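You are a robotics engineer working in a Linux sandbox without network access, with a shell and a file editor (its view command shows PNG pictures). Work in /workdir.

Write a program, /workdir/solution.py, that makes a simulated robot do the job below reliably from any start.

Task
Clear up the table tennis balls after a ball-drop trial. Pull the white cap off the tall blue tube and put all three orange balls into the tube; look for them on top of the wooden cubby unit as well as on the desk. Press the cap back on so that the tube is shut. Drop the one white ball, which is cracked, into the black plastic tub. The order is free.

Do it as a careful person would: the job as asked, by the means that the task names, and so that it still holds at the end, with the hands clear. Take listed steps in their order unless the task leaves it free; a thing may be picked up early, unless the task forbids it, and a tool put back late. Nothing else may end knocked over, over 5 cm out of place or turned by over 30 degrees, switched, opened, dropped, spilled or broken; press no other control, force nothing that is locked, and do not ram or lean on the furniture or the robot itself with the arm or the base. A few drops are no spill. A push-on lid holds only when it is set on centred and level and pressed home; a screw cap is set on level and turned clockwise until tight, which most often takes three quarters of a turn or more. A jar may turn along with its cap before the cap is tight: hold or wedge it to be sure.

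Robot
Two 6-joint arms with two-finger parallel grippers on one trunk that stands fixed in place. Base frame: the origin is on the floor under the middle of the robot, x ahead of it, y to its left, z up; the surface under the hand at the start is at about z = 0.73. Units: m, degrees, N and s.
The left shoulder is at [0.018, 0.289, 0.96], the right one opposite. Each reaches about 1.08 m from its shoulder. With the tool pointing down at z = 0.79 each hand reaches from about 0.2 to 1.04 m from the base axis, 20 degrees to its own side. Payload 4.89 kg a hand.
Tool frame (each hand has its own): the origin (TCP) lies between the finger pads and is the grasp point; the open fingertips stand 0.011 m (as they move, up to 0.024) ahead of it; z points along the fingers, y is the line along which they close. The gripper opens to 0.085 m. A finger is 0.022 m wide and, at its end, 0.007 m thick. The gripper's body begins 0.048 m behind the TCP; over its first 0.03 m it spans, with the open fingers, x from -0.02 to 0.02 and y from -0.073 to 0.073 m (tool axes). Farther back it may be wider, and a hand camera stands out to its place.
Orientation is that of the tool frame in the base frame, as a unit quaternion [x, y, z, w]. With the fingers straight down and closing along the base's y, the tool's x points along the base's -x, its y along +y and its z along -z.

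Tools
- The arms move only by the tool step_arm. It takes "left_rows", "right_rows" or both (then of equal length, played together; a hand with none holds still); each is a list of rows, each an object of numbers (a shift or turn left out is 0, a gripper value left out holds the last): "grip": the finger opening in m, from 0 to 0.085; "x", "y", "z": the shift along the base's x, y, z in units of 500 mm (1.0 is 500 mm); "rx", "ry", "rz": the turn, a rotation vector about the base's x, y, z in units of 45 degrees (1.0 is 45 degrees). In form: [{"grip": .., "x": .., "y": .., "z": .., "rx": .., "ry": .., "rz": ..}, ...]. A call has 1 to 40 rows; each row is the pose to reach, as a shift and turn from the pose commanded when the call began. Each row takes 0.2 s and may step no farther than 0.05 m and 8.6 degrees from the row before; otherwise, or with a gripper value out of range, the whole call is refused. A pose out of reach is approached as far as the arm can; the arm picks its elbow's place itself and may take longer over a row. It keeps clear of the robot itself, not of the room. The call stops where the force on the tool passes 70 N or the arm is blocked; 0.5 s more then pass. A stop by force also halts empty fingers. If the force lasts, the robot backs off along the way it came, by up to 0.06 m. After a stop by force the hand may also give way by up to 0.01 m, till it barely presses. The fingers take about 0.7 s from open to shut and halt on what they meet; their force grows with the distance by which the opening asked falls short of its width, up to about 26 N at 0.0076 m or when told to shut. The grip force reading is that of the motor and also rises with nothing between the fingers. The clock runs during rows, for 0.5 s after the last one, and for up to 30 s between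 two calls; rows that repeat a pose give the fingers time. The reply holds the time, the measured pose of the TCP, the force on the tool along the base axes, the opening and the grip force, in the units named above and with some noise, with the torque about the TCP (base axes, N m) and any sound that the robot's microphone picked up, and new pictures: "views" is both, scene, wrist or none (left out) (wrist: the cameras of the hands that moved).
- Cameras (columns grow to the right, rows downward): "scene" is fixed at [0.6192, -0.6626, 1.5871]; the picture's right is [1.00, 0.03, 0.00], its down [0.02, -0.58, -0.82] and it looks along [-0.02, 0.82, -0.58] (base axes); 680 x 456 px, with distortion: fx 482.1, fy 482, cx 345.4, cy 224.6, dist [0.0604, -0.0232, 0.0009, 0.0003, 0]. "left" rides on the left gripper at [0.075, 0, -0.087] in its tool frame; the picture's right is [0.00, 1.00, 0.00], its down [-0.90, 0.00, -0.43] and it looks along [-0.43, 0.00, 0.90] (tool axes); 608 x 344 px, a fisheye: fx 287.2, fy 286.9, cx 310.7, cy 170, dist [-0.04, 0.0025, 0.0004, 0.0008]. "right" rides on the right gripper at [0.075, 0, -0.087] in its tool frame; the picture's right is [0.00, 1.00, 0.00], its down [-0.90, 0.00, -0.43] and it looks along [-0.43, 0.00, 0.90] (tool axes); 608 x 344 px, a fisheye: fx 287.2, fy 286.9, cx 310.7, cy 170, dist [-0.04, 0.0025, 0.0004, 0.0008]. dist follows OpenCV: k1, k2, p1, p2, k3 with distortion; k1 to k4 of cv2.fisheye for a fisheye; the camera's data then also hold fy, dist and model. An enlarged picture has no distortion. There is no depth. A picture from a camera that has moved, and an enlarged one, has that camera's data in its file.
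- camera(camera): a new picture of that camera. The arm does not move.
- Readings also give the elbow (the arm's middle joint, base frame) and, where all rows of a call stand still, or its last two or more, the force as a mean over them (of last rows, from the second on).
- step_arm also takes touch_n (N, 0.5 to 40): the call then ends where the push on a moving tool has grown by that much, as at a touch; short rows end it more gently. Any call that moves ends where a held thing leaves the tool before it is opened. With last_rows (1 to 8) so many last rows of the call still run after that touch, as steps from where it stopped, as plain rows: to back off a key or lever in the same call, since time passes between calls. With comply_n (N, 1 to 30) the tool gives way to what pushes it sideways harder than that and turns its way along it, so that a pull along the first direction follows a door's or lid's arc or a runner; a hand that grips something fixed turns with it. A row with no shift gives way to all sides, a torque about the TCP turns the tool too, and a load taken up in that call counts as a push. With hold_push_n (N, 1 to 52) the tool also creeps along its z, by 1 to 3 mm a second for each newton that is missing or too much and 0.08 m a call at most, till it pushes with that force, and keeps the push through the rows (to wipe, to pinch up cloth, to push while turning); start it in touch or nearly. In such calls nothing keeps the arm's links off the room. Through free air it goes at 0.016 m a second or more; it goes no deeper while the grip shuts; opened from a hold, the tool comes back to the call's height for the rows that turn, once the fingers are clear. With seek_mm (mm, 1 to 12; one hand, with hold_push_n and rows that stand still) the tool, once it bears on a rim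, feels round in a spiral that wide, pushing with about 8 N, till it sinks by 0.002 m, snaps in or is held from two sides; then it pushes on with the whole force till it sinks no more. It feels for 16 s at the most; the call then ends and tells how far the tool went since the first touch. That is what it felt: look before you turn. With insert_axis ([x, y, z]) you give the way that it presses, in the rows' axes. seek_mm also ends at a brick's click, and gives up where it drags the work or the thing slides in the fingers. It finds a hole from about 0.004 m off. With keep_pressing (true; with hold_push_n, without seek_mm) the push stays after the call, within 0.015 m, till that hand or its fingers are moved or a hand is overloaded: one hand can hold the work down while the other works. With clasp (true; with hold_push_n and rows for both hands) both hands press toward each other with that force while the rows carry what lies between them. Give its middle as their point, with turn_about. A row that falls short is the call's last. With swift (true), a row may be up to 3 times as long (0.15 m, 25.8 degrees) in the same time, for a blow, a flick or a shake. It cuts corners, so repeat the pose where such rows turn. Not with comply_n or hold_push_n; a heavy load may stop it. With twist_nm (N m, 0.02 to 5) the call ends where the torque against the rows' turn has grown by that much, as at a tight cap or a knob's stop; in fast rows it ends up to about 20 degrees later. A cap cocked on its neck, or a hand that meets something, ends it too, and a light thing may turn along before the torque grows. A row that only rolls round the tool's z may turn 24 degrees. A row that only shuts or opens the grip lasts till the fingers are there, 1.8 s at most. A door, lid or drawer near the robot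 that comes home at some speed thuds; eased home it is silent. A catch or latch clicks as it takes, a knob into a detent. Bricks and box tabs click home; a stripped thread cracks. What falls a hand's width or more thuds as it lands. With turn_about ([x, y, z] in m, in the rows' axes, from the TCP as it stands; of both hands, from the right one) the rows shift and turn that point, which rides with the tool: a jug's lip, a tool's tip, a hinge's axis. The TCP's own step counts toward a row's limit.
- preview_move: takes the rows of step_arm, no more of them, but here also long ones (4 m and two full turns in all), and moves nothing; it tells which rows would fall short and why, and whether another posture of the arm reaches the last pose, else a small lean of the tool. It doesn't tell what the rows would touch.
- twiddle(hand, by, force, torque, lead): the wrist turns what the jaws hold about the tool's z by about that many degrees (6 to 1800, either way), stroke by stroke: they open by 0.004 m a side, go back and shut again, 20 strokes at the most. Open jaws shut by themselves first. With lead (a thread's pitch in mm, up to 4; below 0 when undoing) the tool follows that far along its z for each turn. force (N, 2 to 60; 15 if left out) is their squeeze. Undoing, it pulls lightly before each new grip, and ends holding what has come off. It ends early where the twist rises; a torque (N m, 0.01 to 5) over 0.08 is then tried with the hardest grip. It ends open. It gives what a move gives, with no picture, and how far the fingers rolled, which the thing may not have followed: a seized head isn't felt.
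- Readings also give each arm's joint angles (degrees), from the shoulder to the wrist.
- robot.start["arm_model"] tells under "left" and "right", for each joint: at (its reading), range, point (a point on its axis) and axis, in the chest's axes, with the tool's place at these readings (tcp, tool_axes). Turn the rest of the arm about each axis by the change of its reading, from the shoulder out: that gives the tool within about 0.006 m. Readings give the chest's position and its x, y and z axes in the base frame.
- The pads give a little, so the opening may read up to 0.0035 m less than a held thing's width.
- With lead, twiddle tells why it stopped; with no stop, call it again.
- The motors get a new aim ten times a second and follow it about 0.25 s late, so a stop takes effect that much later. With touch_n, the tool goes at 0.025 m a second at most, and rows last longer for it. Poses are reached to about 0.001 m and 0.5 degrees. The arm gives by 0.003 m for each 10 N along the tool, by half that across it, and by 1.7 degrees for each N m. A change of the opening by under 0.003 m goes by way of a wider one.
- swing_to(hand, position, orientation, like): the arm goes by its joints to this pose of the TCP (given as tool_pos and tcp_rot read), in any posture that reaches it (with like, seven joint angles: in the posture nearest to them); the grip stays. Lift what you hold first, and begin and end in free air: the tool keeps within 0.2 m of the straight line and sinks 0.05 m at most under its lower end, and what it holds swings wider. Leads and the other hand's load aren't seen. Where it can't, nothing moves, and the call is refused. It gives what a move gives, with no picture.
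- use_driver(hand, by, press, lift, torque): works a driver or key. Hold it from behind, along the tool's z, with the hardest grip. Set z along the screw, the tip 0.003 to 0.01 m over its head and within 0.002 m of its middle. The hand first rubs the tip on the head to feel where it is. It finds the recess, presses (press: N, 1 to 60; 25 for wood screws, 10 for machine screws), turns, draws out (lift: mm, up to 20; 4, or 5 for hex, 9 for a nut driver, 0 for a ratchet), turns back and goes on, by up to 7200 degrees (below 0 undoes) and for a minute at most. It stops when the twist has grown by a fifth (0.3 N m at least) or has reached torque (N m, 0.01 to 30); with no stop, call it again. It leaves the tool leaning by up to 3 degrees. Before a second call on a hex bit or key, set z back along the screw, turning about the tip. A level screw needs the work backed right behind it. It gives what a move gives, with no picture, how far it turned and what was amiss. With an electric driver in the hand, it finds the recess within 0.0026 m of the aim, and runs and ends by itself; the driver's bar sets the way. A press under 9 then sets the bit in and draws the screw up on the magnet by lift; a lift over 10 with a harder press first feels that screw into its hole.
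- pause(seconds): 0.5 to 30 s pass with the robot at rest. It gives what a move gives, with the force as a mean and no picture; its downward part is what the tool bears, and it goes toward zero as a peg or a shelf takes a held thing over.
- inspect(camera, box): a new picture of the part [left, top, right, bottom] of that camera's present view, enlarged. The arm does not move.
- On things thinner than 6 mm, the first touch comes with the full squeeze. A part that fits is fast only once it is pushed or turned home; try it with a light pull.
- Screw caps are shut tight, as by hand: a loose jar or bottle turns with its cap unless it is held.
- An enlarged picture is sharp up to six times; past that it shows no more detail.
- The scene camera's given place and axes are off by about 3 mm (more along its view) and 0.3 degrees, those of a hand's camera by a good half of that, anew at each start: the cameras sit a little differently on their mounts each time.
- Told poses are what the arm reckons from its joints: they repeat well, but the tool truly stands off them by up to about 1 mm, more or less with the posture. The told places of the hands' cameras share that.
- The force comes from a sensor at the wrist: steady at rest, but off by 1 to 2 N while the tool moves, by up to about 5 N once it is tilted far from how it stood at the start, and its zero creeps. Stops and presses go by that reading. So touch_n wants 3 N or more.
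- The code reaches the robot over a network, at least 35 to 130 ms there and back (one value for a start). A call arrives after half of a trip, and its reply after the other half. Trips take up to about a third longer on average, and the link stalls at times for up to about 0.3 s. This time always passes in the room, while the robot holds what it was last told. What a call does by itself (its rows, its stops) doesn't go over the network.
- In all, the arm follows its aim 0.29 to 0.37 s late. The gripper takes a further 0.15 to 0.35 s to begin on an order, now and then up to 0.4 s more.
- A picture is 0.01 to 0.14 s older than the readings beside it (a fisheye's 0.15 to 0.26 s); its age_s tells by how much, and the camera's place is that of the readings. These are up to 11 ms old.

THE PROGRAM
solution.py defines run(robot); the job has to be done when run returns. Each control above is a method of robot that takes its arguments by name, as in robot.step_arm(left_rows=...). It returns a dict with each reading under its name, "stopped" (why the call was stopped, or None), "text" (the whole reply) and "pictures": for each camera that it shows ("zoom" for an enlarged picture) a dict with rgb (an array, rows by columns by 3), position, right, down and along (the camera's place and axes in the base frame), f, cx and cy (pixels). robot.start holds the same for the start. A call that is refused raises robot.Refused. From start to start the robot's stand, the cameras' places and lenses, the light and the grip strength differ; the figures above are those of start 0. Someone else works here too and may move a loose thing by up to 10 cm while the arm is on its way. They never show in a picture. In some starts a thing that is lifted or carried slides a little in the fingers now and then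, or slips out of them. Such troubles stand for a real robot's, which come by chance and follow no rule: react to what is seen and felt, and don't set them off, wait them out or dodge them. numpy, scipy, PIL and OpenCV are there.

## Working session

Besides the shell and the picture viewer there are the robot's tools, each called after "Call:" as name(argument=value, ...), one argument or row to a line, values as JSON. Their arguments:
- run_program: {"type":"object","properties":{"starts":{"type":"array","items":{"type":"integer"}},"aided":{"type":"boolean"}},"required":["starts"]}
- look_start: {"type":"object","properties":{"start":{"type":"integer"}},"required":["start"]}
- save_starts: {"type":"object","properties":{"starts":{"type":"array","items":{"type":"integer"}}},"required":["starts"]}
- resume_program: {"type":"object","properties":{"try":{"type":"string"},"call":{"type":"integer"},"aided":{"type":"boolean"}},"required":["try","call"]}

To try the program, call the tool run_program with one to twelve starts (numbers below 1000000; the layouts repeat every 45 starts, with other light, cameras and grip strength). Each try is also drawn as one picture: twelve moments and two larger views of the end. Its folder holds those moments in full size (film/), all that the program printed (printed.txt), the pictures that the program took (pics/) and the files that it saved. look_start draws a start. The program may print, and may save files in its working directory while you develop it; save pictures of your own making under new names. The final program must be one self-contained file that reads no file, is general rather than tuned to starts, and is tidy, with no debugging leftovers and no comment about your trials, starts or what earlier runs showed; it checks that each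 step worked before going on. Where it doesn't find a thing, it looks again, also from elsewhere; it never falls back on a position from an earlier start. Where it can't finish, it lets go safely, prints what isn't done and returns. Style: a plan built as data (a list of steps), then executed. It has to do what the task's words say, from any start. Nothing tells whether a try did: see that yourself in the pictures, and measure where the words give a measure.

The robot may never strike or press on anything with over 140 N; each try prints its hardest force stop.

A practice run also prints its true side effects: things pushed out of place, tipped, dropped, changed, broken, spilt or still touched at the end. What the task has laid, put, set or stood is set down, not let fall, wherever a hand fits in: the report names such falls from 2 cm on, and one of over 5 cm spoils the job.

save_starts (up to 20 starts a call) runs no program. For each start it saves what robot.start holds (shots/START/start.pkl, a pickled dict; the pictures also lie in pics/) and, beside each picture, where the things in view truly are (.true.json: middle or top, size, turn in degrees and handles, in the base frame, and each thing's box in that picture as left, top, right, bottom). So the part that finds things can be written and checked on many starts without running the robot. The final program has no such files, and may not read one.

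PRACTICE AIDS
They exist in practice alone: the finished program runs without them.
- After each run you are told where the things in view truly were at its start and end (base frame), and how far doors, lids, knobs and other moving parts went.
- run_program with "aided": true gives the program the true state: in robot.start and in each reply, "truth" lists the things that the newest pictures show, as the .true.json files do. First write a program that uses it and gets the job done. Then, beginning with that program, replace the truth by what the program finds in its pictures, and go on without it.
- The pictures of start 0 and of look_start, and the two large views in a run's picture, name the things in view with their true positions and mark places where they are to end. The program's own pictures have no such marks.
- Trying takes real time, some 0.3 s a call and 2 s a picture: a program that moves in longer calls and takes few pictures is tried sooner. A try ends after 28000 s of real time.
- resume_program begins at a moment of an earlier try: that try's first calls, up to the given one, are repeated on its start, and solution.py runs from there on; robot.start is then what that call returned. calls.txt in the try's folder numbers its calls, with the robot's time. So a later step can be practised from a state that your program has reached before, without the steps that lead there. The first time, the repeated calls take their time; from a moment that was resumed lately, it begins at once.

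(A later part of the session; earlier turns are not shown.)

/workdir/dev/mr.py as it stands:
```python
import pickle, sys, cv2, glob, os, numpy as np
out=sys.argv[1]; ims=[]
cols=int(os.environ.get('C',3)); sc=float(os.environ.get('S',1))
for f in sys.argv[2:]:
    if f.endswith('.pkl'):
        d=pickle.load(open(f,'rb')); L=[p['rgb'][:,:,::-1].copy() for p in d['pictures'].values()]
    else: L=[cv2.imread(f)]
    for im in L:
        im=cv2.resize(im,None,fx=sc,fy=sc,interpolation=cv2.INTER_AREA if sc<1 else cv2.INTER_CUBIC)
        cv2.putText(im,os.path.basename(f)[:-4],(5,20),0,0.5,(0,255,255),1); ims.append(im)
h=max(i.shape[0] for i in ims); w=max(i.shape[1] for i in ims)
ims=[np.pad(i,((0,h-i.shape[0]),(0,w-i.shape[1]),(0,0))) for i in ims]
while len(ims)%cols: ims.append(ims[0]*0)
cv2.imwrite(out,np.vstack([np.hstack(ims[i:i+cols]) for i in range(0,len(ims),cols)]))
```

Call:
run_program(
  starts=[0,1,2,3,4,5,6,7,8,9,10,11],
  aided=true,
)

```text
start 0: the program ran to its end; ended at 356 s after 253 calls; force stops 0; side effects: none; picture: runs/015_start0/film.png
truly, at the start (base frame, m): ball tube middle [0.55, -0.12, 0.797], turned -180.0 degrees; table tennis ball middle [0.992, 0.13, 1.046], turned 44.0 degrees; table tennis ball middle [0.62, 0.085, 0.754], turned -15.0 degrees; table tennis ball middle [0.635, 0.02, 0.754], turned 179.0 degrees; cracked ball middle [0.696, 0.003, 0.751], turned -83.0 degrees; plastic tub middle [0.867, 0.212, 0.956], turned -180.0 degrees
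truly, at the end (base frame, m): ball tube middle [0.55, -0.12, 0.797], turned -180.0 degrees; plastic tub middle [0.867, 0.212, 0.956], turned -180.0 degrees; ball tube cap middle [0.55, -0.12, 0.868], turned -154.0 degrees; usb stick middle [0.636, -0.125, 0.734], turned -110.0 degrees; gamepad plug middle [0.723, -0.361, 0.742], turned 13.0 degrees; ball tray middle [0.66, 0.07, 0.746], turned -180.0 degrees
truly, parts that move: space bar slides from 0 (shut) to 1 (open) mm: -0 at the start, -0 to -0 on the way, -0 at the end
Trying to drop the white ball into the tub: the white ball slipped out of the fingers
Trying to put the first orange ball into the tube: the orange ball slipped out of the fingers
Trying to put the third orange ball into the tube: the orange ball slipped out of the fingers
Trying to put the third orange ball into the tube: the left hand cannot reach its place
Trying to press the cap back on: the cap slipped out of the fingers
The job is done.

start 1: the program ran to its end; ended at 403 s after 265 calls; force stops 0; side effects: none; picture: runs/015_start1/film.png
truly, at the start (base frame, m): ball tube middle [0.5, -0.07, 0.797], turned -180.0 degrees; table tennis ball middle [0.942, 0.18, 1.046], turned 44.0 degrees; table tennis ball middle [0.57, 0.135, 0.754], turned -15.0 degrees; table tennis ball middle [0.585, 0.07, 0.754], turned 179.0 degrees; cracked ball middle [0.646, 0.053, 0.751], turned -83.0 degrees; plastic tub middle [0.817, 0.262, 0.956], turned -180.0 degrees; ball tube cap middle [0.5, -0.07, 0.868], turned -180.0 degrees
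truly, at the end (base frame, m): ball tube middle [0.5, -0.07, 0.797], turned 180.0 degrees; cracked ball middle [0.827, 0.274, 0.908], turned -40.0 degrees; plastic tub middle [0.817, 0.262, 0.956], turned 180.0 degrees; ball tube cap middle [0.5, -0.07, 0.868], turned -159.0 degrees; usb stick middle [0.586, -0.075, 0.734], turned -110.0 degrees; gamepad plug middle [0.673, -0.311, 0.742], turned 13.0 degrees; ball tray middle [0.61, 0.12, 0.746], turned -180.0 degrees; wooden riser middle [0.817, 0.262, 0.809], turned 180.0 degrees
truly, parts that move: space bar slides from 0 (shut) to 1 (open) mm: -0 at the start, -0 to -0 on the way, -0 at the end; laptop lid turns from 0 (shut) to 135 (open) degrees: 122.3 at the start, 122.3 to 122.3 on the way, 122.3 at the end
Trying to drop the white ball into the tub: no white ball could be taken where one was expected
Trying to drop the white ball into the tub: there is no room for the hand
Trying to drop the white ball into the tub: there is no room for the hand
Trying to drop the white ball into the tub: there is no room for the hand
Trying to drop the white ball into the tub: there is no room for the hand
The job is done.

start 2: the program crashed; ended at 72 s after 44 calls; force stops 0; side effects: ball tube was pushed out of place; picture: runs/015_start2/film.png
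truly, at the start (base frame, m): ball tube middle [0.5, -0.12, 0.797], turned -180.0 degrees; table tennis ball middle [0.942, 0.13, 1.046], turned 44.0 degrees; table tennis ball middle [0.57, 0.085, 0.754], turned -15.0 degrees; table tennis ball middle [0.585, 0.02, 0.754], turned 179.0 degrees; cracked ball middle [0.646, 0.003, 0.751], turned -83.0 degrees; plastic tub middle [0.817, 0.212, 0.956], turned -180.0 degrees; ball tube cap middle [0.5, -0.12, 0.868], turned -180.0 degrees
truly, at the end (base frame, m): ball tube middle [0.4, -0.12, 0.797], turned -180.0 degrees; table tennis ball middle [0.942, 0.13, 1.046], turned 44.0 degrees; table tennis ball middle [0.57, 0.085, 0.754], turned -15.0 degrees; table tennis ball middle [0.585, 0.02, 0.754], turned 179.0 degrees; cracked ball middle [0.822, 0.211, 0.909], turned -31.0 degrees; plastic tub middle [0.817, 0.212, 0.956], turned 180.0 degrees; ball tube cap middle [0.4, -0.12, 0.868], turned -180.0 degrees; usb stick middle [0.586, -0.125, 0.734], turned -110.0 degrees; ball tray middle [0.61, 0.07, 0.746], turned -180.0 degrees; gamepad plug middle [0.673, -0.361, 0.742], turned 13.0 degrees
Traceback (most recent call last):
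  File "solution.py", line 1513, in run
    _run2(robot)
    ~~~~~^^^^^^^
  File "solution.py", line 1422, in run
    _run(robot)
    ~~~~^^^^^^^
  File "solution.py", line 1348, in run
    if step.needs in (None, *done) and carry_out(job, step):
                                       ~~~~~~~~~^^^^^^^^^^^
  File "solution.py", line 1420, in spy_step
    dev('==',step.name); G.get('before_step',lambda *a:0)(job,step); return co(job,step)
                         ~~~~~~~~~~~~~~~~~~~~~~~~~~~~~~~~^^^^^^^^^^
  File "solution.py", line 1511, in before
    todo.remove(item); dev('!! inject at',item[0]); item[1](job); dev('!! injected')
                                                    ~~~~~~~^^^^^
  File "solution.py", line 1453, in f
    left.go(left.pos+0.1*UP); job.travel(np.array((0.5,0.35,1.2)),attitude(-25,15))
                              ~~~~~~~~~~^^^^^^^^^^^^^^^^^^^^^^^^^^^^^^^^^^^^^^^^^^^
  File "solution.py", line 985, in travel
    left.go(pos, rot, via + [(at_height(pos, z), rot)])
    ~~~~~~~^^^^^^^^^^^^^^^^^^^^^^^^^^^^^^^^^^^^^^^^^^^^
  File "solution.py", line 828, in go
    raise Trouble(f"the {self.hand} hand cannot reach its place")
<run_path>.Trouble: the left hand cannot reach its place

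start 3: the program crashed; ended at 73 s after 45 calls; force stops 0; side effects: ball tube was pushed out of place; picture: runs/015_start3/film.png
truly, at the start (base frame, m): ball tube middle [0.55, -0.12, 0.797], turned -180.0 degrees; table tennis ball middle [0.992, 0.13, 1.046], turned 44.0 degrees; table tennis ball middle [0.62, 0.085, 0.754], turned -15.0 degrees; table tennis ball middle [0.635, 0.02, 0.754], turned 179.0 degrees; cracked ball middle [0.696, 0.003, 0.751], turned -83.0 degrees; plastic tub middle [0.867, 0.212, 0.956], turned -180.0 degrees
truly, at the end (base frame, m): ball tube middle [0.55, -0.219, 0.797], turned 180.0 degrees; table tennis ball middle [0.992, 0.13, 1.046], turned 44.0 degrees; table tennis ball middle [0.62, 0.085, 0.754], turned -15.0 degrees; table tennis ball middle [0.635, 0.02, 0.754], turned 179.0 degrees; cracked ball middle [0.875, 0.219, 0.909], turned -29.0 degrees; plastic tub middle [0.867, 0.212, 0.956], turned -180.0 degrees; ball tube cap middle [0.55, -0.219, 0.868], turned 180.0 degrees; usb stick middle [0.636, -0.125, 0.734], turned -110.0 degrees
Traceback (most recent call last):
  File "solution.py", line 1513, in run
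    _run2(robot)
    ~~~~~^^^^^^^
  File "solution.py", line 1422, in run
    _run(robot)
    ~~~~^^^^^^^
  File "solution.py", line 1348, in run
    if step.needs in (None, *done) and carry_out(job, step):
                                       ~~~~~~~~~^^^^^^^^^^^
  File "solution.py", line 1420, in spy_step
    dev('==',step.name); G.get('before_step',lambda *a:0)(job,step); return co(job,step)
                         ~~~~~~~~~~~~~~~~~~~~~~~~~~~~~~~~^^^^^^^^^^
  File "solution.py", line 1511, in before
    todo.remove(item); dev('!! inject at',item[0]); item[1](job); dev('!! injected')
                                                    ~~~~~~~^^^^^
  File "solution.py", line 1453, in f
    left.go(left.pos+0.1*UP); job.travel(np.array((0.5,0.35,1.2)),attitude(-25,15))
                              ~~~~~~~~~~^^^^^^^^^^^^^^^^^^^^^^^^^^^^^^^^^^^^^^^^^^^
  File "solution.py", line 985, in travel
    left.go(pos, rot, via + [(at_height(pos, z), rot)])
    ~~~~~~~^^^^^^^^^^^^^^^^^^^^^^^^^^^^^^^^^^^^^^^^^^^^
  File "solution.py", line 828, in go
    raise Trouble(f"the {self.hand} hand cannot reach its place")
<run_path>.Trouble: the left hand cannot reach its place

start 4: the program crashed; ended at 61 s after 34 calls; force stops 0; side effects: none; picture: runs/015_start4/film.png
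truly, at the start (base frame, m): ball tube middle [0.5, -0.07, 0.797], turned 180.0 degrees; table tennis ball middle [0.942, 0.18, 1.046], turned 44.0 degrees; table tennis ball middle [0.57, 0.135, 0.754], turned -15.0 degrees; table tennis ball middle [0.585, 0.07, 0.754], turned 179.0 degrees; cracked ball middle [0.646, 0.053, 0.751], turned -83.0 degrees; plastic tub middle [0.817, 0.262, 0.956], turned 180.0 degrees; ball tube cap middle [0.5, -0.07, 0.868], turned 180.0 degrees
truly, at the end (base frame, m): ball tube middle [0.5, -0.07, 0.797], turned 180.0 degrees; table tennis ball middle [0.942, 0.18, 1.046], turned 44.0 degrees; table tennis ball middle [0.57, 0.135, 0.754], turned -15.0 degrees; table tennis ball middle [0.585, 0.07, 0.754], turned 179.0 degrees; cracked ball middle [0.826, 0.264, 0.909], turned -27.0 degrees; plastic tub middle [0.817, 0.262, 0.956], turned 180.0 degrees; ball tube cap middle [0.5, -0.07, 0.868], turned 180.0 degrees; usb stick middle [0.586, -0.075, 0.734], turned -110.0 degrees; ball tray middle [0.61, 0.12, 0.746], turned -180.0 degrees
truly, parts that move: glue gun trigger slides from 0 (shut) to 7 (open) mm: -0 at the start, -0 to -0 on the way, -0 at the end; glue gun power button slides from 0 (shut) to 2 (open) mm: -0 at the start, -0 to -0 on the way, -0 at the end
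Traceback (most recent call last):
  File "solution.py", line 1513, in run
    _run2(robot)
    ~~~~~^^^^^^^
  File "solution.py", line 1422, in run
    _run(robot)
    ~~~~^^^^^^^
  File "solution.py", line 1348, in run
    if step.needs in (None, *done) and carry_out(job, step):
                                       ~~~~~~~~~^^^^^^^^^^^
  File "solution.py", line 1420, in spy_step
    dev('==',step.name); G.get('before_step',lambda *a:0)(job,step); return co(job,step)
                         ~~~~~~~~~~~~~~~~~~~~~~~~~~~~~~~~^^^^^^^^^^
  File "solution.py", line 1511, in before
    todo.remove(item); dev('!! inject at',item[0]); item[1](job); dev('!! injected')
                                                    ~~~~~~~^^^^^
  File "solution.py", line 1450, in f
    job.travel(face+0.07*UP,rot,OPEN); face=find_cap(left.look(),face,0.012)
    ~~~~~~~~~~^^^^^^^^^^^^^^^^^^^^^^^
  File "solution.py", line 985, in travel
    left.go(pos, rot, via + [(at_height(pos, z), rot)])
    ~~~~~~~^^^^^^^^^^^^^^^^^^^^^^^^^^^^^^^^^^^^^^^^^^^^
  File "solution.py", line 828, in go
    raise Trouble(f"the {self.hand} hand cannot reach its place")
<run_path>.Trouble: the left hand cannot reach its place

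start 5: the program ran to its end; ended at 261 s after 178 calls; force stops 0; side effects: none; picture: runs/015_start5/film.png
truly, at the start (base frame, m): ball tube middle [0.5, -0.12, 0.797], turned 180.0 degrees; table tennis ball middle [0.942, 0.13, 1.046], turned 44.0 degrees; table tennis ball middle [0.57, 0.085, 0.754], turned -15.0 degrees; table tennis ball middle [0.585, 0.02, 0.754], turned 179.0 degrees; cracked ball middle [0.646, 0.003, 0.751], turned -83.0 degrees; plastic tub middle [0.817, 0.212, 0.956], turned 180.0 degrees; ball tube cap middle [0.5, -0.12, 0.868], turned 180.0 degrees
truly, at the end (base frame, m): ball tube middle [0.5, -0.12, 0.797], turned -180.0 degrees; cracked ball middle [0.823, 0.221, 0.909], turned -31.0 degrees; plastic tub middle [0.817, 0.212, 0.956], turned 180.0 degrees; ball tube cap middle [0.5, -0.12, 0.868], turned -157.0 degrees; usb stick middle [0.586, -0.125, 0.734], turned -110.0 degrees; gamepad plug middle [0.673, -0.361, 0.742], turned 13.0 degrees; ball tray middle [0.61, 0.07, 0.746], turned 180.0 degrees; wooden riser middle [0.817, 0.212, 0.809], turned 180.0 degrees
truly, parts that move: space bar slides from 0 (shut) to 1 (open) mm: -0 at the start, -0 to -0 on the way, -0 at the end
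The job is done.

start 6: the program crashed; ended at 71 s after 46 calls; force stops 0; side effects: ball is still touched; picture: runs/015_start6/film.png
truly, at the start (base frame, m): ball tube middle [0.55, -0.12, 0.797], turned 180.0 degrees; table tennis ball middle [0.992, 0.13, 1.046], turned 44.0 degrees; table tennis ball middle [0.62, 0.085, 0.754], turned -15.0 degrees; table tennis ball middle [0.635, 0.02, 0.754], turned 179.0 degrees; cracked ball middle [0.696, 0.003, 0.751], turned -83.0 degrees; plastic tub middle [0.867, 0.212, 0.956], turned 180.0 degrees; ball tube cap middle [0.55, -0.12, 0.868], turned 180.0 degrees
truly, at the end (base frame, m): ball tube middle [0.55, -0.12, 0.797], turned 180.0 degrees; table tennis ball middle [0.992, 0.13, 1.096], turned 44.0 degrees; table tennis ball middle [0.62, 0.085, 0.754], turned -15.0 degrees; table tennis ball middle [0.635, 0.02, 0.754], turned 179.0 degrees; cracked ball middle [0.874, 0.216, 0.908], turned -34.0 degrees; plastic tub middle [0.867, 0.212, 0.956], turned 180.0 degrees; dusting brush middle [0.985, 0.255, 0.846], turned 180.0 degrees; glue gun trigger middle [1.053, 0.214, 0.845], slid to -0.0 (shut 0.0, open 0.007); wooden riser middle [0.867, 0.212, 0.809], turned 180.0 degrees; wooden cubby unit middle [1.146, 0.035, 0.878], turned 180.0 degrees; glue gun middle [1.058, 0.23, 0.839], turned -108.0 degrees; brush pot middle [0.992, 0.255, 0.798], turned 180.0 degrees; ball tube cap middle [0.55, -0.12, 0.868], turned 180.0 degrees
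truly, parts that move: glue gun trigger slides from 0 (shut) to 7 (open) mm: -0 at the start, -0 to -0 on the way, -0 at the end
Traceback (most recent call last):
  File "solution.py", line 1513, in run
    _run2(robot)
    ~~~~~^^^^^^^
  File "solution.py", line 1422, in run
    _run(robot)
    ~~~~^^^^^^^
  File "solution.py", line 1348, in run
    if step.needs in (None, *done) and carry_out(job, step):
                                       ~~~~~~~~~^^^^^^^^^^^
  File "solution.py", line 1420, in spy_step
    dev('==',step.name); G.get('before_step',lambda *a:0)(job,step); return co(job,step)
                         ~~~~~~~~~~~~~~~~~~~~~~~~~~~~~~~~^^^^^^^^^^
  File "solution.py", line 1511, in before
    todo.remove(item); dev('!! inject at',item[0]); item[1](job); dev('!! injected')
                                                    ~~~~~~~^^^^^
  File "solution.py", line 1444, in f
    _put(job,job.if_lost[0]+np.array(delta),name); job.leads=keep
    ~~~~^^^^^^^^^^^^^^^^^^^^^^^^^^^^^^^^^^^^^^^^^
  File "solution.py", line 1437, in _put
    rot=job.stance(place,g.short,g.opening) if not on_desk(place) else attitude(left.bearing(place)+job.__dict__.get('put_turn',0))
        ~~~~~~~~~~^^^^^^^^^^^^^^^^^^^^^^^^^
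  File "solution.py", line 1402, in g
    t=_time.process_time(); r=f(*a,**k)
                              ~^^^^^^^^
  File "solution.py", line 1040, in stance
    raise Trouble("there is no room for the hand")
<run_path>.Trouble: there is no room for the hand

start 7: the program ran to its end; ended at 288 s after 191 calls; force stops 0; side effects: none; picture: runs/015_start7/film.png
truly, at the start (base frame, m): ball tube middle [0.5, -0.07, 0.797], turned 180.0 degrees; table tennis ball middle [0.942, 0.18, 1.046], turned 44.0 degrees; table tennis ball middle [0.57, 0.135, 0.754], turned -15.0 degrees; table tennis ball middle [0.585, 0.07, 0.754], turned 179.0 degrees; cracked ball middle [0.646, 0.053, 0.751], turned -83.0 degrees; plastic tub middle [0.817, 0.262, 0.956], turned 180.0 degrees; ball tube cap middle [0.5, -0.07, 0.868], turned 180.0 degrees
truly, at the end (base frame, m): ball tube middle [0.5, -0.07, 0.797], turned 180.0 degrees; cracked ball middle [0.825, 0.254, 0.909], turned -12.0 degrees; plastic tub middle [0.817, 0.262, 0.956], turned 180.0 degrees; ball tube cap middle [0.5, -0.07, 0.868], turned -160.0 degrees; usb stick middle [0.586, -0.075, 0.734], turned -110.0 degrees; gamepad plug middle [0.673, -0.311, 0.742], turned 13.0 degrees; ball tray middle [0.61, 0.12, 0.746], turned 180.0 degrees; wooden riser middle [0.817, 0.262, 0.809], turned 180.0 degrees
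truly, parts that move: glue gun power button slides from 0 (shut) to 2 (open) mm: -0 at the start, -0 to -0 on the way, -0 at the end; space bar slides from 0 (shut) to 1 (open) mm: -0 at the start, -0 to -0 on the way, -0 at the end
The job is done.

start 8: the program ran to its end; ended at 321 s after 209 calls; force stops 0; side effects: none; picture: runs/015_start8/film.png
truly, at the start (base frame, m): ball tube middle [0.5, -0.12, 0.797], turned 180.0 degrees; table tennis ball middle [0.942, 0.13, 1.046], turned 44.0 degrees; table tennis ball middle [0.57, 0.085, 0.754], turned -15.0 degrees; table tennis ball middle [0.585, 0.02, 0.754], turned 179.0 degrees; cracked ball middle [0.646, 0.003, 0.751], turned -83.0 degrees; plastic tub middle [0.817, 0.212, 0.956], turned 180.0 degrees; ball tube cap middle [0.5, -0.12, 0.868], turned 180.0 degrees
truly, at the end (base frame, m): ball tube middle [0.501, -0.12, 0.797], turned -180.0 degrees; cracked ball middle [0.824, 0.217, 0.908], turned -32.0 degrees; plastic tub middle [0.817, 0.212, 0.956], turned 180.0 degrees; ball tube cap middle [0.501, -0.12, 0.868], turned -152.0 degrees; usb stick middle [0.586, -0.125, 0.734], turned -110.0 degrees; gamepad plug middle [0.673, -0.361, 0.742], turned 13.0 degrees; ball tray middle [0.61, 0.07, 0.746], turned 180.0 degrees; wooden riser middle [0.817, 0.212, 0.809], turned 180.0 degrees
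truly, parts that move: space bar slides from 0 (shut) to 1 (open) mm: -0 at the start, -0 to -0 on the way, -0 at the end
Trying to put the second orange ball into the tube: no orange ball could be taken where one was expected
The job is done.

start 9: the program ran to its end; ended at 290 s after 185 calls; force stops 0; side effects: ball tray was pushed out of place; picture: runs/015_start9/film.png
truly, at the start (base frame, m): ball tube middle [0.55, -0.12, 0.797], turned 180.0 degrees; table tennis ball middle [0.992, 0.13, 1.046], turned 44.0 degrees; table tennis ball middle [0.62, 0.085, 0.754], turned -15.0 degrees; table tennis ball middle [0.635, 0.02, 0.754], turned 179.0 degrees; cracked ball middle [0.696, 0.003, 0.751], turned -83.0 degrees; plastic tub middle [0.867, 0.212, 0.956], turned 180.0 degrees; ball tube cap middle [0.55, -0.12, 0.868], turned 180.0 degrees
truly, at the end (base frame, m): ball tube middle [0.55, -0.121, 0.797], turned -180.0 degrees; plastic tub middle [0.867, 0.212, 0.956], turned 180.0 degrees; ball tube cap middle [0.55, -0.121, 0.868], turned -156.0 degrees; usb stick middle [0.636, -0.125, 0.734], turned -110.0 degrees; gamepad plug middle [0.723, -0.361, 0.742], turned 13.0 degrees; ball tray middle [0.59, 0.141, 0.746], turned 180.0 degrees
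truly, parts that move: space bar slides from 0 (shut) to 1 (open) mm: -0 at the start, -0 to -0 on the way, -0 at the end
Trying to put the second orange ball into the tube: no orange ball could be taken where one was expected
The job is done.

start 10: the program ran to its end; ended at 440 s after 249 calls; force stops 0; side effects: none; picture: runs/015_start10/film.png
truly, at the start (base frame, m): ball tube middle [0.5, -0.07, 0.797], turned 180.0 degrees; table tennis ball middle [0.942, 0.18, 1.046], turned 44.0 degrees; table tennis ball middle [0.57, 0.135, 0.754], turned -15.0 degrees; table tennis ball middle [0.585, 0.07, 0.754], turned 179.0 degrees; cracked ball middle [0.646, 0.053, 0.751], turned -83.0 degrees; plastic tub middle [0.817, 0.262, 0.956], turned 180.0 degrees
truly, at the end (base frame, m): ball tube middle [0.5, -0.07, 0.797], turned 180.0 degrees; table tennis ball middle [0.499, -0.071, 0.834], turned 174.0 degrees; plastic tub middle [0.817, 0.262, 0.956], turned 180.0 degrees; usb stick middle [0.586, -0.075, 0.734], turned -110.0 degrees; ball tube cap middle [0.414, 0.111, 0.741], turned 168.0 degrees; gamepad plug middle [0.673, -0.311, 0.742], turned 13.0 degrees; ball tray middle [0.61, 0.12, 0.746], turned 180.0 degrees; wooden riser middle [0.817, 0.262, 0.809], turned 180.0 degrees
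truly, parts that move: glue gun trigger slides from 0 (shut) to 7 (open) mm: -0 at the start, -0 to -0 on the way, -0 at the end; glue gun power button slides from 0 (shut) to 2 (open) mm: -0 at the start, -0 to -0 on the way, -0 at the end; space bar slides from 0 (shut) to 1 (open) mm: -0 at the start, -0 to -0 on the way, -0 at the end
Trying to stand the cap on the desk: the cap slipped out of the fingers
Trying to put the first orange ball into the tube: the orange ball slipped out of the fingers
Trying to press the cap back on: the cap did not snap on
Trying to press the cap back on: the cap did not snap on
Trying to press the cap back on: the cap did not snap on
Trying to press the cap back on: the cap did not snap on
Trying to press the cap back on: the cap did not snap on
Trying to press the cap back on: the cap did not snap on
Not done: press the cap back on

start 11: the program ran to its end; ended at 679 s after 446 calls; force stops 0; side effects: none; picture: runs/015_start11/film.png
truly, at the start (base frame, m): ball tube middle [0.5, -0.12, 0.797], turned 180.0 degrees; table tennis ball middle [0.942, 0.13, 1.046], turned 44.0 degrees; table tennis ball middle [0.57, 0.085, 0.754], turned -15.0 degrees; table tennis ball middle [0.585, 0.02, 0.754], turned 179.0 degrees; cracked ball middle [0.646, 0.003, 0.751], turned -83.0 degrees; plastic tub middle [0.817, 0.212, 0.956], turned 180.0 degrees; ball tube cap middle [0.5, -0.12, 0.868], turned 180.0 degrees
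truly, at the end (base frame, m): ball tube middle [0.5, -0.12, 0.797], turned -179.0 degrees; table tennis ball middle [0.572, 0.143, 0.754], turned -26.0 degrees; cracked ball middle [0.813, 0.216, 0.909], turned -45.0 degrees; plastic tub middle [0.817, 0.212, 0.956], turned 180.0 degrees; ball tube cap middle [0.5, -0.12, 0.868], turned -154.0 degrees; usb stick middle [0.586, -0.125, 0.734], turned -110.0 degrees; gamepad plug middle [0.673, -0.361, 0.742], turned 13.0 degrees; ball tray middle [0.612, 0.071, 0.746], turned 180.0 degrees; wooden riser middle [0.817, 0.212, 0.809], turned 180.0 degrees
truly, parts that move: space bar slides from 0 (shut) to 1 (open) mm: -0 at the start, -0 to -0 on the way, -0 at the end
Trying to put the first orange ball into the tube: no orange ball could be taken where one was expected
Trying to put the third orange ball into the tube: no orange ball could be taken where one was expected
Trying to put the third orange ball into the tube: no orange ball could be taken where one was expected
Trying to put the third orange ball into the tube: no orange ball could be taken where one was expected
Trying to put the third orange ball into the tube: no orange ball could be taken where one was expected
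Trying to put the third orange ball into the tube: no orange ball could be taken where one was expected
Trying to put the third orange ball into the tube: no orange ball could be taken where one was expected
Trying to press the cap back on: the cap slipped out of the fingers
Not done: put the third orange ball into the tube
```

```bash
cd /workdir; for s in 2 4; do echo "--- $s"; tail -8 runs/015_start$s/log.txt | cut -c1-420; done; echo "--- 0"; grep -n -B12 -A6 "cannot reach" runs/015_start0/log.txt | cut -c1-420
```

```text
--- 2
   #37 before-f step l t62 p[0.5007, -0.1202, 0.8756] F[-0.3, 0.0, 0.7] o0.0561 g45 q6 -11  
   #38 before-f step l t63 p[0.5004, -0.12, 0.8902] F[0.0, 0.1, 0.0] o0.0561 g45 q6 -11  
   #39 before-f step l t65 p[0.4008, -0.1204, 0.8908] F[0.4, 0.0, -0.3] o0.0561 g45 q6 -5  
   #40 before-f step l t67 p[0.401, -0.1208, 0.8757] F[-0.2, 0.0, 1.4] o0.0561 g45 q6 -5 STOP stopped in row 7 (left hand): the force on the tool changed by as much as was asked; the commanded pose now li 
   #41 before-f step l t69 p[0.401, -0.1208, 0.8757] F[-0.2, 0.4, 1.0] o0.0853 g0 q6 -5  
   #42 before-f step l t70 p[0.4007, -0.1204, 0.976] F[-0.2, 0.1, 0.4] o0.0853 g0 q6 -5  
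   #43 before-f step l t71 p[0.4008, -0.1205, 0.9818] F[0.1, 0.1, 0.0] o0.0853 g0 q6 -5  left hand out of reach, approached as far as the arm can: row 1 (row 1: the arm would meet the other arm; short by 0.031 m and 0.0 degrees)
   #44 before-f step l t72 p[0.4013, -0.1178, 0.9828] F[-0.2, -0.1, 0.3] o0.0853 g0 q6 -5  left hand out of reach, approached as far as the arm can: row 1 (row 1: the arm would meet the other arm; short by 0.035 m and 2.0 degrees)
--- 4
   #31 truth W=[0.826, 0.264, 0.909]
      find_rim -> [[0.8144 0.2644 1.0218 0.0009], 0.9792] (0.1s)
      balls_near -> [Ball([0.8264 0.2653 0.9152] q0.98)] (0.2s)
== hold the tube
!! inject at hold the tube
   #32 whiteballisintub-lookintotub step l t56 p[0.8142, 0.2644, 1.1368] F[0.4, -0.2, 0.9] o0.0851 g0 q6 1  
   #33 whiteballisintub-lookintotub step l t60 p[0.5202, -0.0485, 1.1366] F[0.5, 0.2, 0.2] o0.0851 g0 q6 -11  left hand out of reach, approached as far as the arm can: row 12 (row 12: the arm would meet the other arm; short by 0.03 m and 3.0 degrees)
   #34 whiteballisintub-lookintotub step l t61 p[0.5203, -0.0483, 1.1367] F[0.0, 0.4, -0.2] o0.0851 g0 q6 -11  left hand out of reach, approached as far as the arm can: row 1 (row 1: the arm would meet the other arm; short by 0.038 m and 1.0 degrees)
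--- 0
172-   #155 putballintube-pick step l t215 p[0.9855, 0.1294, 1.0752] F[1.9, 0.2, -0.2] o0.0396 g25 q6 -163  
173-!! SLIP orange ball [0.9855 0.1294 1.0752]
174-   #156 putballintube-pick step l t217 p[0.9855, 0.1294, 1.0753] F[1.6, 0.2, 0.4] o0.0519 g0 q6 -163  
175-   #157 putballintube-pick step l t218 p[0.9855, 0.1294, 1.0753] F[1.5, 0.3, 0.6] o0.0519 g0 q6 -163  
176-   #158 putballintube-pick step l t219 p[0.9848, 0.1295, 1.1063] F[1.5, 0.1, 0.9] o0.0519 g0 q6 -163  
177-   #159 putballintube-pick step l t220 p[0.985, 0.1295, 1.106] F[1.6, 0.6, 0.1] o0.0248 g0 q6 -163  
178-!! Trying to put the third orange ball into the tube: the orange ball slipped out of the fingers
179-   #161 putballintube-pick step l t228 p[0.5984, -0.1787, 0.9303] F[-0.4, -0.1, 1.0] o0.0248 g0 q6 -12  
180-      count_in_tube -> 2 (0.0s)
181-      stance -> att[-172.   35.    0.] (0.0s)
182-   #164 attempt-tubeholds step l t232 p[0.598, -0.1781, 1.152] F[0.5, 0.3, 0.7] o0.0248 g0 q6 -12  left hand out of reach, approached as far as the arm can: row 7 (row 7: joint 3 at its end (1 is at the shoulder); short by 0.038 m and 0.0 degrees)
183-   #165 attempt-tubeholds step l t232 p[0.5974, -0.1766, 1.1554] F[0.0, 0.0, -0.2] o0.0248 g0 q6 -12  left hand out of reach, approached as far as the arm can: row 1 (row 1: joint 3 at its end (1 is at the shoulder); short by 0.033 m and 0.0 degrees)
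184:!! Trying to put the third orange ball into the tube: the left hand cannot reach its place
185-   #167 attempt-tubeholds step l t237 p[0.5983, -0.1787, 0.9299] F[0.4, -0.3, 0.8] o0.0248 g0 q6 -12  
186-      count_in_tube -> 2 (0.0s)
187-   #170 attempt-tubeholds step l t240 p[0.5978, -0.1787, 1.1507] F[0.9, -0.5, 0.8] o0.0248 g0 q6 -12  
188-   #171 attempt-tubeholds step l t242 p[0.5975, -0.1781, 1.1499] F[0.6, -0.6, 1.3] o0.0853 g0 q6 -12  
189-   #172 attempt-tubeholds step l t244 p[0.5505, 0.1001, 1.1504] F[0.4, -0.9, -0.1] o0.0853 g0 q6 20  
190-   #175 search-viewfrom step l t248 p[0.6802, 0.1201, 1.3006] F[1.3, 0.3, 0.8] o0.0853 g0 q6 16  
```

```bash
cd /workdir; echo "--- 1"; sed -n '/injected/,/== hold/p' runs/015_start1/log.txt | grep -v " step l " | cut -c1-330 | head -70;  grep -n "truth W" runs/015_start1/log.txt | head
```

```text
--- 1
!! injected
      stance -> att[-32.   0.   0.] (0.0s)
   #28 truth W=[0.627, -0.048, 0.747]
      balls_near -> [Ball([ 0.6271 -0.0438  0.7577] q0.67), Ball([ 0.5964 -0.0065  0.7605] q0.43)] (0.5s)
      find_rim -> [[ 0.5863  0.0799  0.762  -1.5654], 0.4231] (0.2s)
      stance -> att[-39.   0.   0.] (0.0s)
      balls_near -> [] (0.0s)
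      stance -> att[-39.   0.   0.] (0.0s)
      balls_near -> [Ball([ 0.5883 -0.1115  0.7641] q0.47), Ball([ 0.5972 -0.1044  0.7636] q0.43), Ball([ 0.638  -0.1062  0.7639] q0.40)] (0.4s)
      find_rim -> [[ 0.6488 -0.244   0.762   0.7353], 0.2986] (0.2s)
      stance -> att[-65.   0.   0.] (0.0s)
      balls_near -> [] (0.0s)
      stance -> att[-45.   0.   0.] (0.0s)
      balls_near -> [Ball([ 0.6201 -0.0538  0.7684] q0.51), Ball([ 0.6223 -0.2273  0.7701] q0.42)] (0.5s)
      find_rim -> [[ 0.5871  0.0777  0.762  -1.5731], 0.9167] (0.2s)
      stance -> att[-40.   0.   0.] (0.0s)
      balls_near -> [] (0.0s)
!! Trying to drop the white ball into the tub: no white ball could be taken where one was expected
      find_rim -> [[0.8146 0.2658 1.0201 0.0035], 0.9167] (0.1s)
      balls_near -> [] (0.2s)
      find_balls -> [Ball([ 0.6959 -0.6125  1.0512] q0.85), Ball([ 0.726  -0.347   0.7516] q0.71)] (3.8s)
!! Trying to drop the white ball into the tub: there is no room for the hand
      find_rim -> [[0.8149 0.2654 1.0201 0.0075], 0.9563] (0.1s)
      balls_near -> [] (0.3s)
      find_balls -> [] (3.8s)
      find_balls -> [Ball([ 0.8829 -0.5671  0.8401] q0.91), Ball([0.5514 0.4863 0.8909] q0.70)] (2.1s)
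      find_balls -> [Ball([ 0.5358 -0.5459  0.7362] q1.12), Ball([ 0.8829 -0.5671  0.8401] q0.91), Ball([0.7869 0.3525 0.7603] q0.87), Ball([0.5514 0.4863 0.8909] q0.70)] (2.1s)
!! Trying to drop the white ball into the tub: there is no room for the hand
      find_rim -> [[ 0.8142  0.2658  1.0201 -0.0006], 1.0000] (0.1s)
      balls_near -> [] (0.3s)
!! Trying to drop the white ball into the tub: there is no room for the hand
      find_rim -> [[ 0.8142  0.2658  1.0201 -0.0002], 1.0000] (0.1s)
      balls_near -> [] (0.3s)
      find_balls -> [Ball([ 0.7273 -0.3497  0.7486] q0.71), Ball([ 0.6313 -0.0518  0.7425] q0.70), Ball([ 0.6688 -0.4046  0.9321] q0.64), Ball([ 0.5112 -0.1117  0.8005] q0.55)] (3.5s)
!! Trying to drop the white ball into the tub: there is no room for the hand
      find_rim -> [[0.8147 0.2655 1.0201 0.0028], 0.9741] (0.1s)
      balls_near -> [] (0.3s)
      stance -> att[-40.   0.   0.] (0.1s)
      balls_near -> [Ball([ 0.6479 -0.1139  0.7487] q0.41)] (0.7s)
      find_rim -> [[ 0.65   -0.2436  0.762   0.7231], 0.2788] (0.2s)
      stance -> att[-42.   0.   0.] (0.1s)
      balls_near -> [] (0.1s)
      stance -> att[-42.   0.   0.] (0.1s)
      balls_near -> [Ball([ 0.6276 -0.0475  0.7552] q0.57), Ball([ 0.6201 -0.0694  0.7534] q0.48), Ball([ 0.521  -0.0784  0.754 ] q0.54), Ball([ 0.6643 -0.1881  0.7546] q0.47)] (0.5s)
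      find_rim -> [[ 0.5868  0.0778  0.762  -1.5745], 0.6667] (0.3s)
      stance -> att[-39.   0.   0.] (0.1s)
      balls_near -> [Ball([ 0.6288 -0.0489  0.7554] q0.60)] (0.1s)
   #123 truth W=[0.817, 0.266, 1.115]
      find_rim -> [[0.8146 0.2657 1.0201 0.0028], 0.9366] (0.1s)
   #126 truth W=[0.821, 0.265, 1.04]
      find_rim -> [[0.8141 0.265  1.0201 0.001 ], 0.6667] (0.0s)
   #131 truth W=[0.827, 0.274, 0.908]
      find_rim -> [[0.8146 0.2656 1.0201 0.0056], 0.8333] (0.1s)
      balls_near -> [Ball([0.8267 0.2756 0.9147] q0.98)] (0.3s)
== hold the tube
!! injected
      blue_height -> 0.1370 (0.0s)
   #230 truth tube=[0.5, -0.07, 0.797] O2=[0.499, -0.071, 0.754] O3=[0.501, -0.069, 0.794]
   #233 truth tube=[0.5, -0.07, 0.798]
      find_cap -> [0.4209 0.1016 0.752 ] (0.7s)
      find_cap -> None (0.4s)
      find_cap -> None (0.5s)
      stance -> att[-41.   0.   0.] (0.0s)
   #240 truth tube=[0.5, -0.07, 0.797]
      find_cap -> [0.4144 0.1107 0.752 ] (0.8s)
      find_rim -> [[0.5405 0.1199 0.762  0.0342], 0.2901] (0.2s)
      stance -> att[-41.   0.   0.] (0.0s)
      find_cap -> [0.415  0.1101 0.752 ] (0.1s)
   #250 truth tube=[0.5, -0.07, 0.798] cap=[0.501, -0.071, 0.898]
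      measure_cap_from_side -> [[ 0.5014 -0.0703  0.8868], [-0.0032 -0.0035 -0.    ]] (0.3s)
33:   #28 truth W=[0.627, -0.048, 0.747]
111:   #123 truth W=[0.817, 0.266, 1.115]
114:   #126 truth W=[0.821, 0.265, 1.04]
119:   #131 truth W=[0.827, 0.274, 0.908]
```

```bash
cd /workdir; ls runs/015_start1/*.pkl | head -30 | xargs -n1 basename | tr '\n' ' '; C=2 python3 dev/mr.py dev/m1.png $(ls runs/015_start1/rep_*pick_left.pkl | sed -n '3,6p') $(ls runs/015_start1/rep_*search*left.pkl | head -2)
```

```text
rep_003_survey-viewfrom_left.pkl rep_006_survey-viewfrom_left.pkl rep_009_survey-viewfrom_left.pkl rep_013_f-pick_left.pkl rep_016_f-pick_left.pkl rep_028_dropwhiteball-pick_left.pkl rep_031_dropwhiteball-pick_left.pkl rep_034_dropwhiteball-pick_left.pkl rep_037_dropwhiteball-pick_left.pkl rep_040_dropwhiteball-pick_left.pkl rep_043_dropwhiteball-pick_left.pkl rep_047_whiteballisintub-lookintotub_left.pkl rep_052_search-viewfrom_left.pkl rep_055_search-viewfrom_left.pkl rep_058_search-viewfrom_left.pkl rep_059_search-viewfrom_scene.pkl rep_063_whiteballisintub-lookintotub_left.pkl rep_066_search-viewfrom_left.pkl rep_069_search-viewfrom_left.pkl rep_072_search-viewfrom_left.pkl rep_073_search-viewfrom_scene.pkl rep_076_search-viewfrom_left.pkl rep_077_search-viewfrom_scene.pkl rep_080_search-viewfrom_left.pkl rep_081_search-viewfrom_scene.pkl rep_085_whiteballisintub-lookintotub_left.pkl rep_089_whiteballisintub-lookintotub_left.pkl rep_092_search-viewfrom_left.pkl rep_095_search-viewfrom_left.pkl rep_098_search-viewfrom_left.pkl 
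```

View /workdir/dev/m1.png

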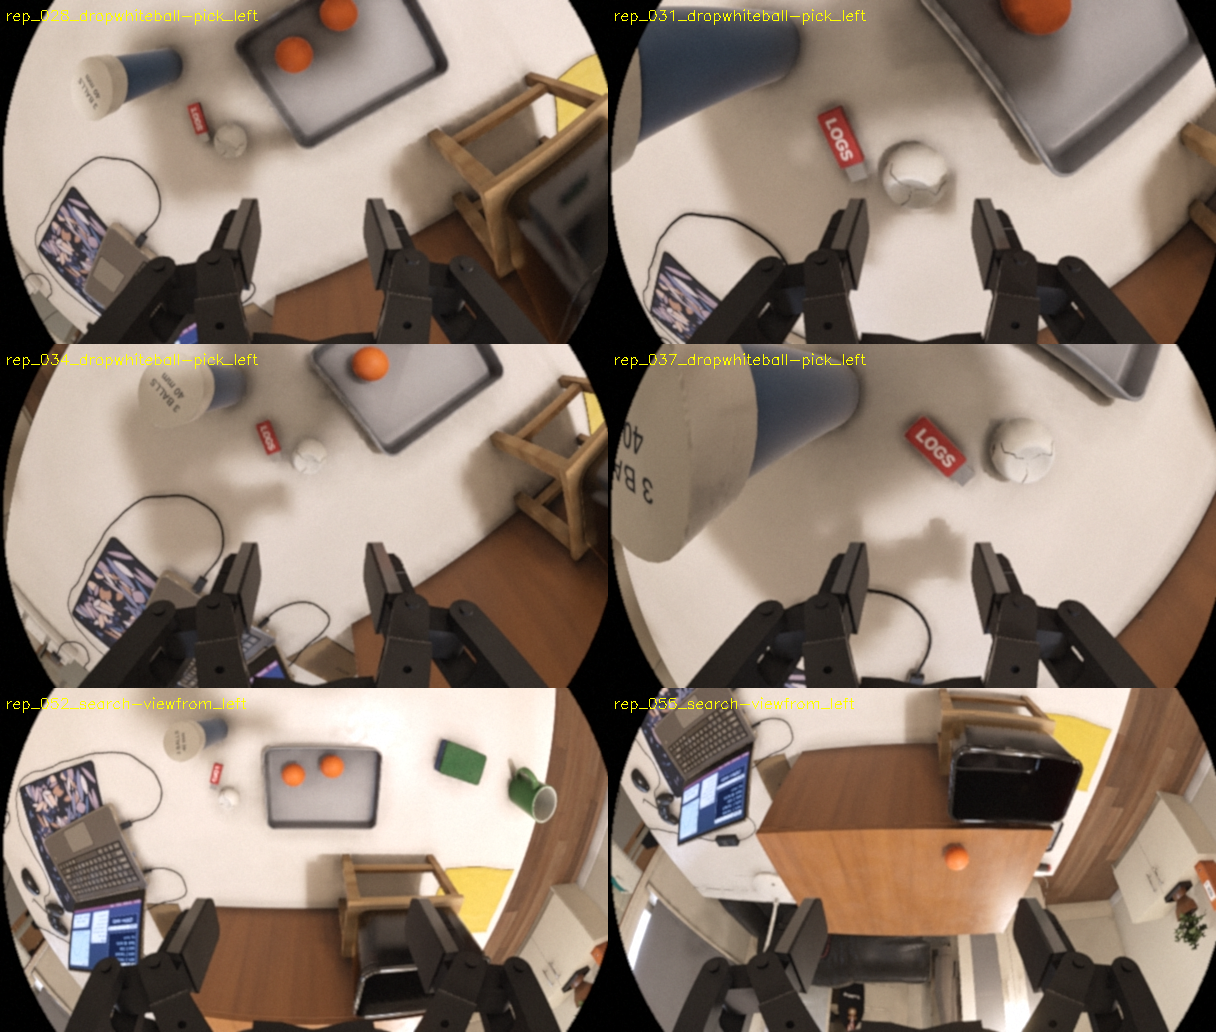

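```bash
cd /workdir; sed -n '/== put the first/,/!! Trying/p' runs/015_start11/log.txt | cut -c1-250 | head -40; echo; grep -n "truth" runs/015_start10/log.txt | cut -c1-200 | sed -n '4,16p'; echo; grep -n -B3 -A10 "slipped" runs/012_start22/log.txt | cut -c1-220 | head -40; C=3 S=0.8 python3 dev/mr.py dev/m1.png $(ls runs/015_start10/rep_*presscapon-pick_left.pkl | head -2) $(ls runs/015_start10/rep_*centrecap_right.pkl | head -1) $(ls runs/015_start11/rep_*putballintube-pick_left.pkl | head -3)
```

```text
== put the first orange ball into the tube
      stance -> att[-33.   0.   0.] (0.1s)
   #80 bareplace-viewfrom step l t130 p[0.4146, 0.0601, 0.9753] F[0.2, 0.5, 0.1] o0.0849 g0 q6 8  
   #81 bareplace-viewfrom step l t131 p[0.4148, 0.06, 0.9753] F[0.1, 0.2, 0.0] o0.0480 g0 q6 8  
   #82 bareplace-viewfrom step l t133 p[0.5708, 0.0848, 0.9748] F[0.2, 0.7, -0.2] o0.0480 g0 q6 -12  
   #84 truth cap=[0.415, 0.06, 0.741]
      balls_near -> [Ball([0.5702 0.1416 0.7564] q0.99), Ball([0.5842 0.0208 0.7577] q0.99)] (0.6s)
      find_rim -> [[ 0.6104  0.0698  0.762  -0.0049], 0.9362] (0.3s)
      stance -> att[-54.   0.   0.] (0.1s)
   #85 putballintube-pick step l t138 p[0.57, 0.142, 0.8167] F[0.5, 0.2, 0.5] o0.0480 g0 q6 -39  
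      balls_near -> [Ball([0.57   0.1419 0.7541] q0.99)] (0.0s)
   #88 putballintube-pick step l t140 p[0.5701, 0.1418, 0.7933] F[-0.1, 0.1, 0.1] o0.0480 g0 q6 -39  
   #89 putballintube-pick step l t142 p[0.5706, 0.1417, 0.7831] F[0.9, -0.1, 1.4] o0.0480 g1 q6 -38 STOP stopped in row 5 (left hand): the force on the tool changed by as much as was asked; the commanded pose now li 
      stance -> att[-29.   0.   0.] (0.1s)
   #90 putballintube-pick step l t145 p[0.5701, 0.1419, 0.9762] F[-0.1, -0.2, 0.6] o0.0480 g0 q6 -13  
      balls_near -> [Ball([0.5702 0.1422 0.7568] q0.99), Ball([0.5839 0.0226 0.7592] q0.99)] (0.7s)
      find_rim -> [[0.6108 0.0701 0.762  0.0002], 0.9953] (0.3s)
      stance -> att[-54.   0.   0.] (0.1s)
   #93 putballintube-pick step l t150 p[0.5706, 0.1414, 0.8172] F[0.7, -0.5, 1.0] o0.0480 g0 q6 -39  
      balls_near -> [Ball([0.5704 0.1417 0.7542] q0.99)] (0.1s)
   #96 putballintube-pick step l t153 p[0.57, 0.1416, 0.7944] F[-0.1, 0.2, -0.1] o0.0480 g0 q6 -38  
   #97 putballintube-pick step l t154 p[0.5704, 0.1417, 0.7831] F[1.1, -0.1, 1.2] o0.0480 g0 q6 -38 STOP stopped in row 5 (left hand): the force on the tool changed by as much as was asked; the commanded pose now li 
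      stance -> att[-29.   0.   0.] (0.1s)
   #98 putballintube-pick step l t157 p[0.5706, 0.1426, 0.9767] F[0.1, 0.0, -0.1] o0.0480 g0 q6 -13  
      balls_near -> [Ball([0.5699 0.1419 0.7575] q0.99), Ball([0.5841 0.0219 0.7585] q0.99)] (0.6s)
      find_rim -> [[ 0.6105  0.0699  0.762  -0.0021], 0.9930] (0.2s)
      stance -> att[-54.   0.   0.] (0.1s)
   #101 putballintube-pick step l t162 p[0.5697, 0.1411, 0.8177] F[0.2, 0.2, 0.0] o0.0480 g0 q6 -38  
      balls_near -> [Ball([0.5705 0.1418 0.754 ] q0.98)] (0.0s)
   #104 putballintube-pick step l t165 p[0.5704, 0.1424, 0.7937] F[0.3, -0.2, 0.2] o0.0480 g0 q6 -38  
   #105 putballintube-pick step l t166 p[0.5705, 0.142, 0.7833] F[0.5, 0.6, 0.8] o0.0480 g0 q6 -38 STOP stopped in row 4 (left hand): the force on the tool changed by as much as was asked; the commanded pose now li 
!! Trying to put the first orange ball into the tube: no orange ball could be taken where one was expected

33:   #31 truth W=[0.819, 0.256, 0.908]
49:   #48 truth tube=[0.5, -0.07, 0.798]
55:   #55 truth cap=[0.5, -0.069, 0.903]
62:   #60 truth cap=[0.429, 0.111, 0.958] tilt 1
78:   #71 truth cap=[0.422, 0.065, 0.741] tilt 180
95:   #86 truth O2=[0.57, 0.134, 0.754]
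111:   #101 truth O2=[0.501, -0.07, 0.918]
117:   #107 truth O2=[0.499, -0.07, 0.754]
132:   #120 truth O3=[0.499, -0.069, 0.918]
138:   #126 truth O3=[0.501, -0.07, 0.794]
152:   #139 truth O1=[0.501, -0.07, 0.917]
158:   #145 truth O1=[0.499, -0.07, 0.834] O2=[0.499, -0.071, 0.754]
166:   #152 truth O2=[0.499, -0.07, 0.754]
```

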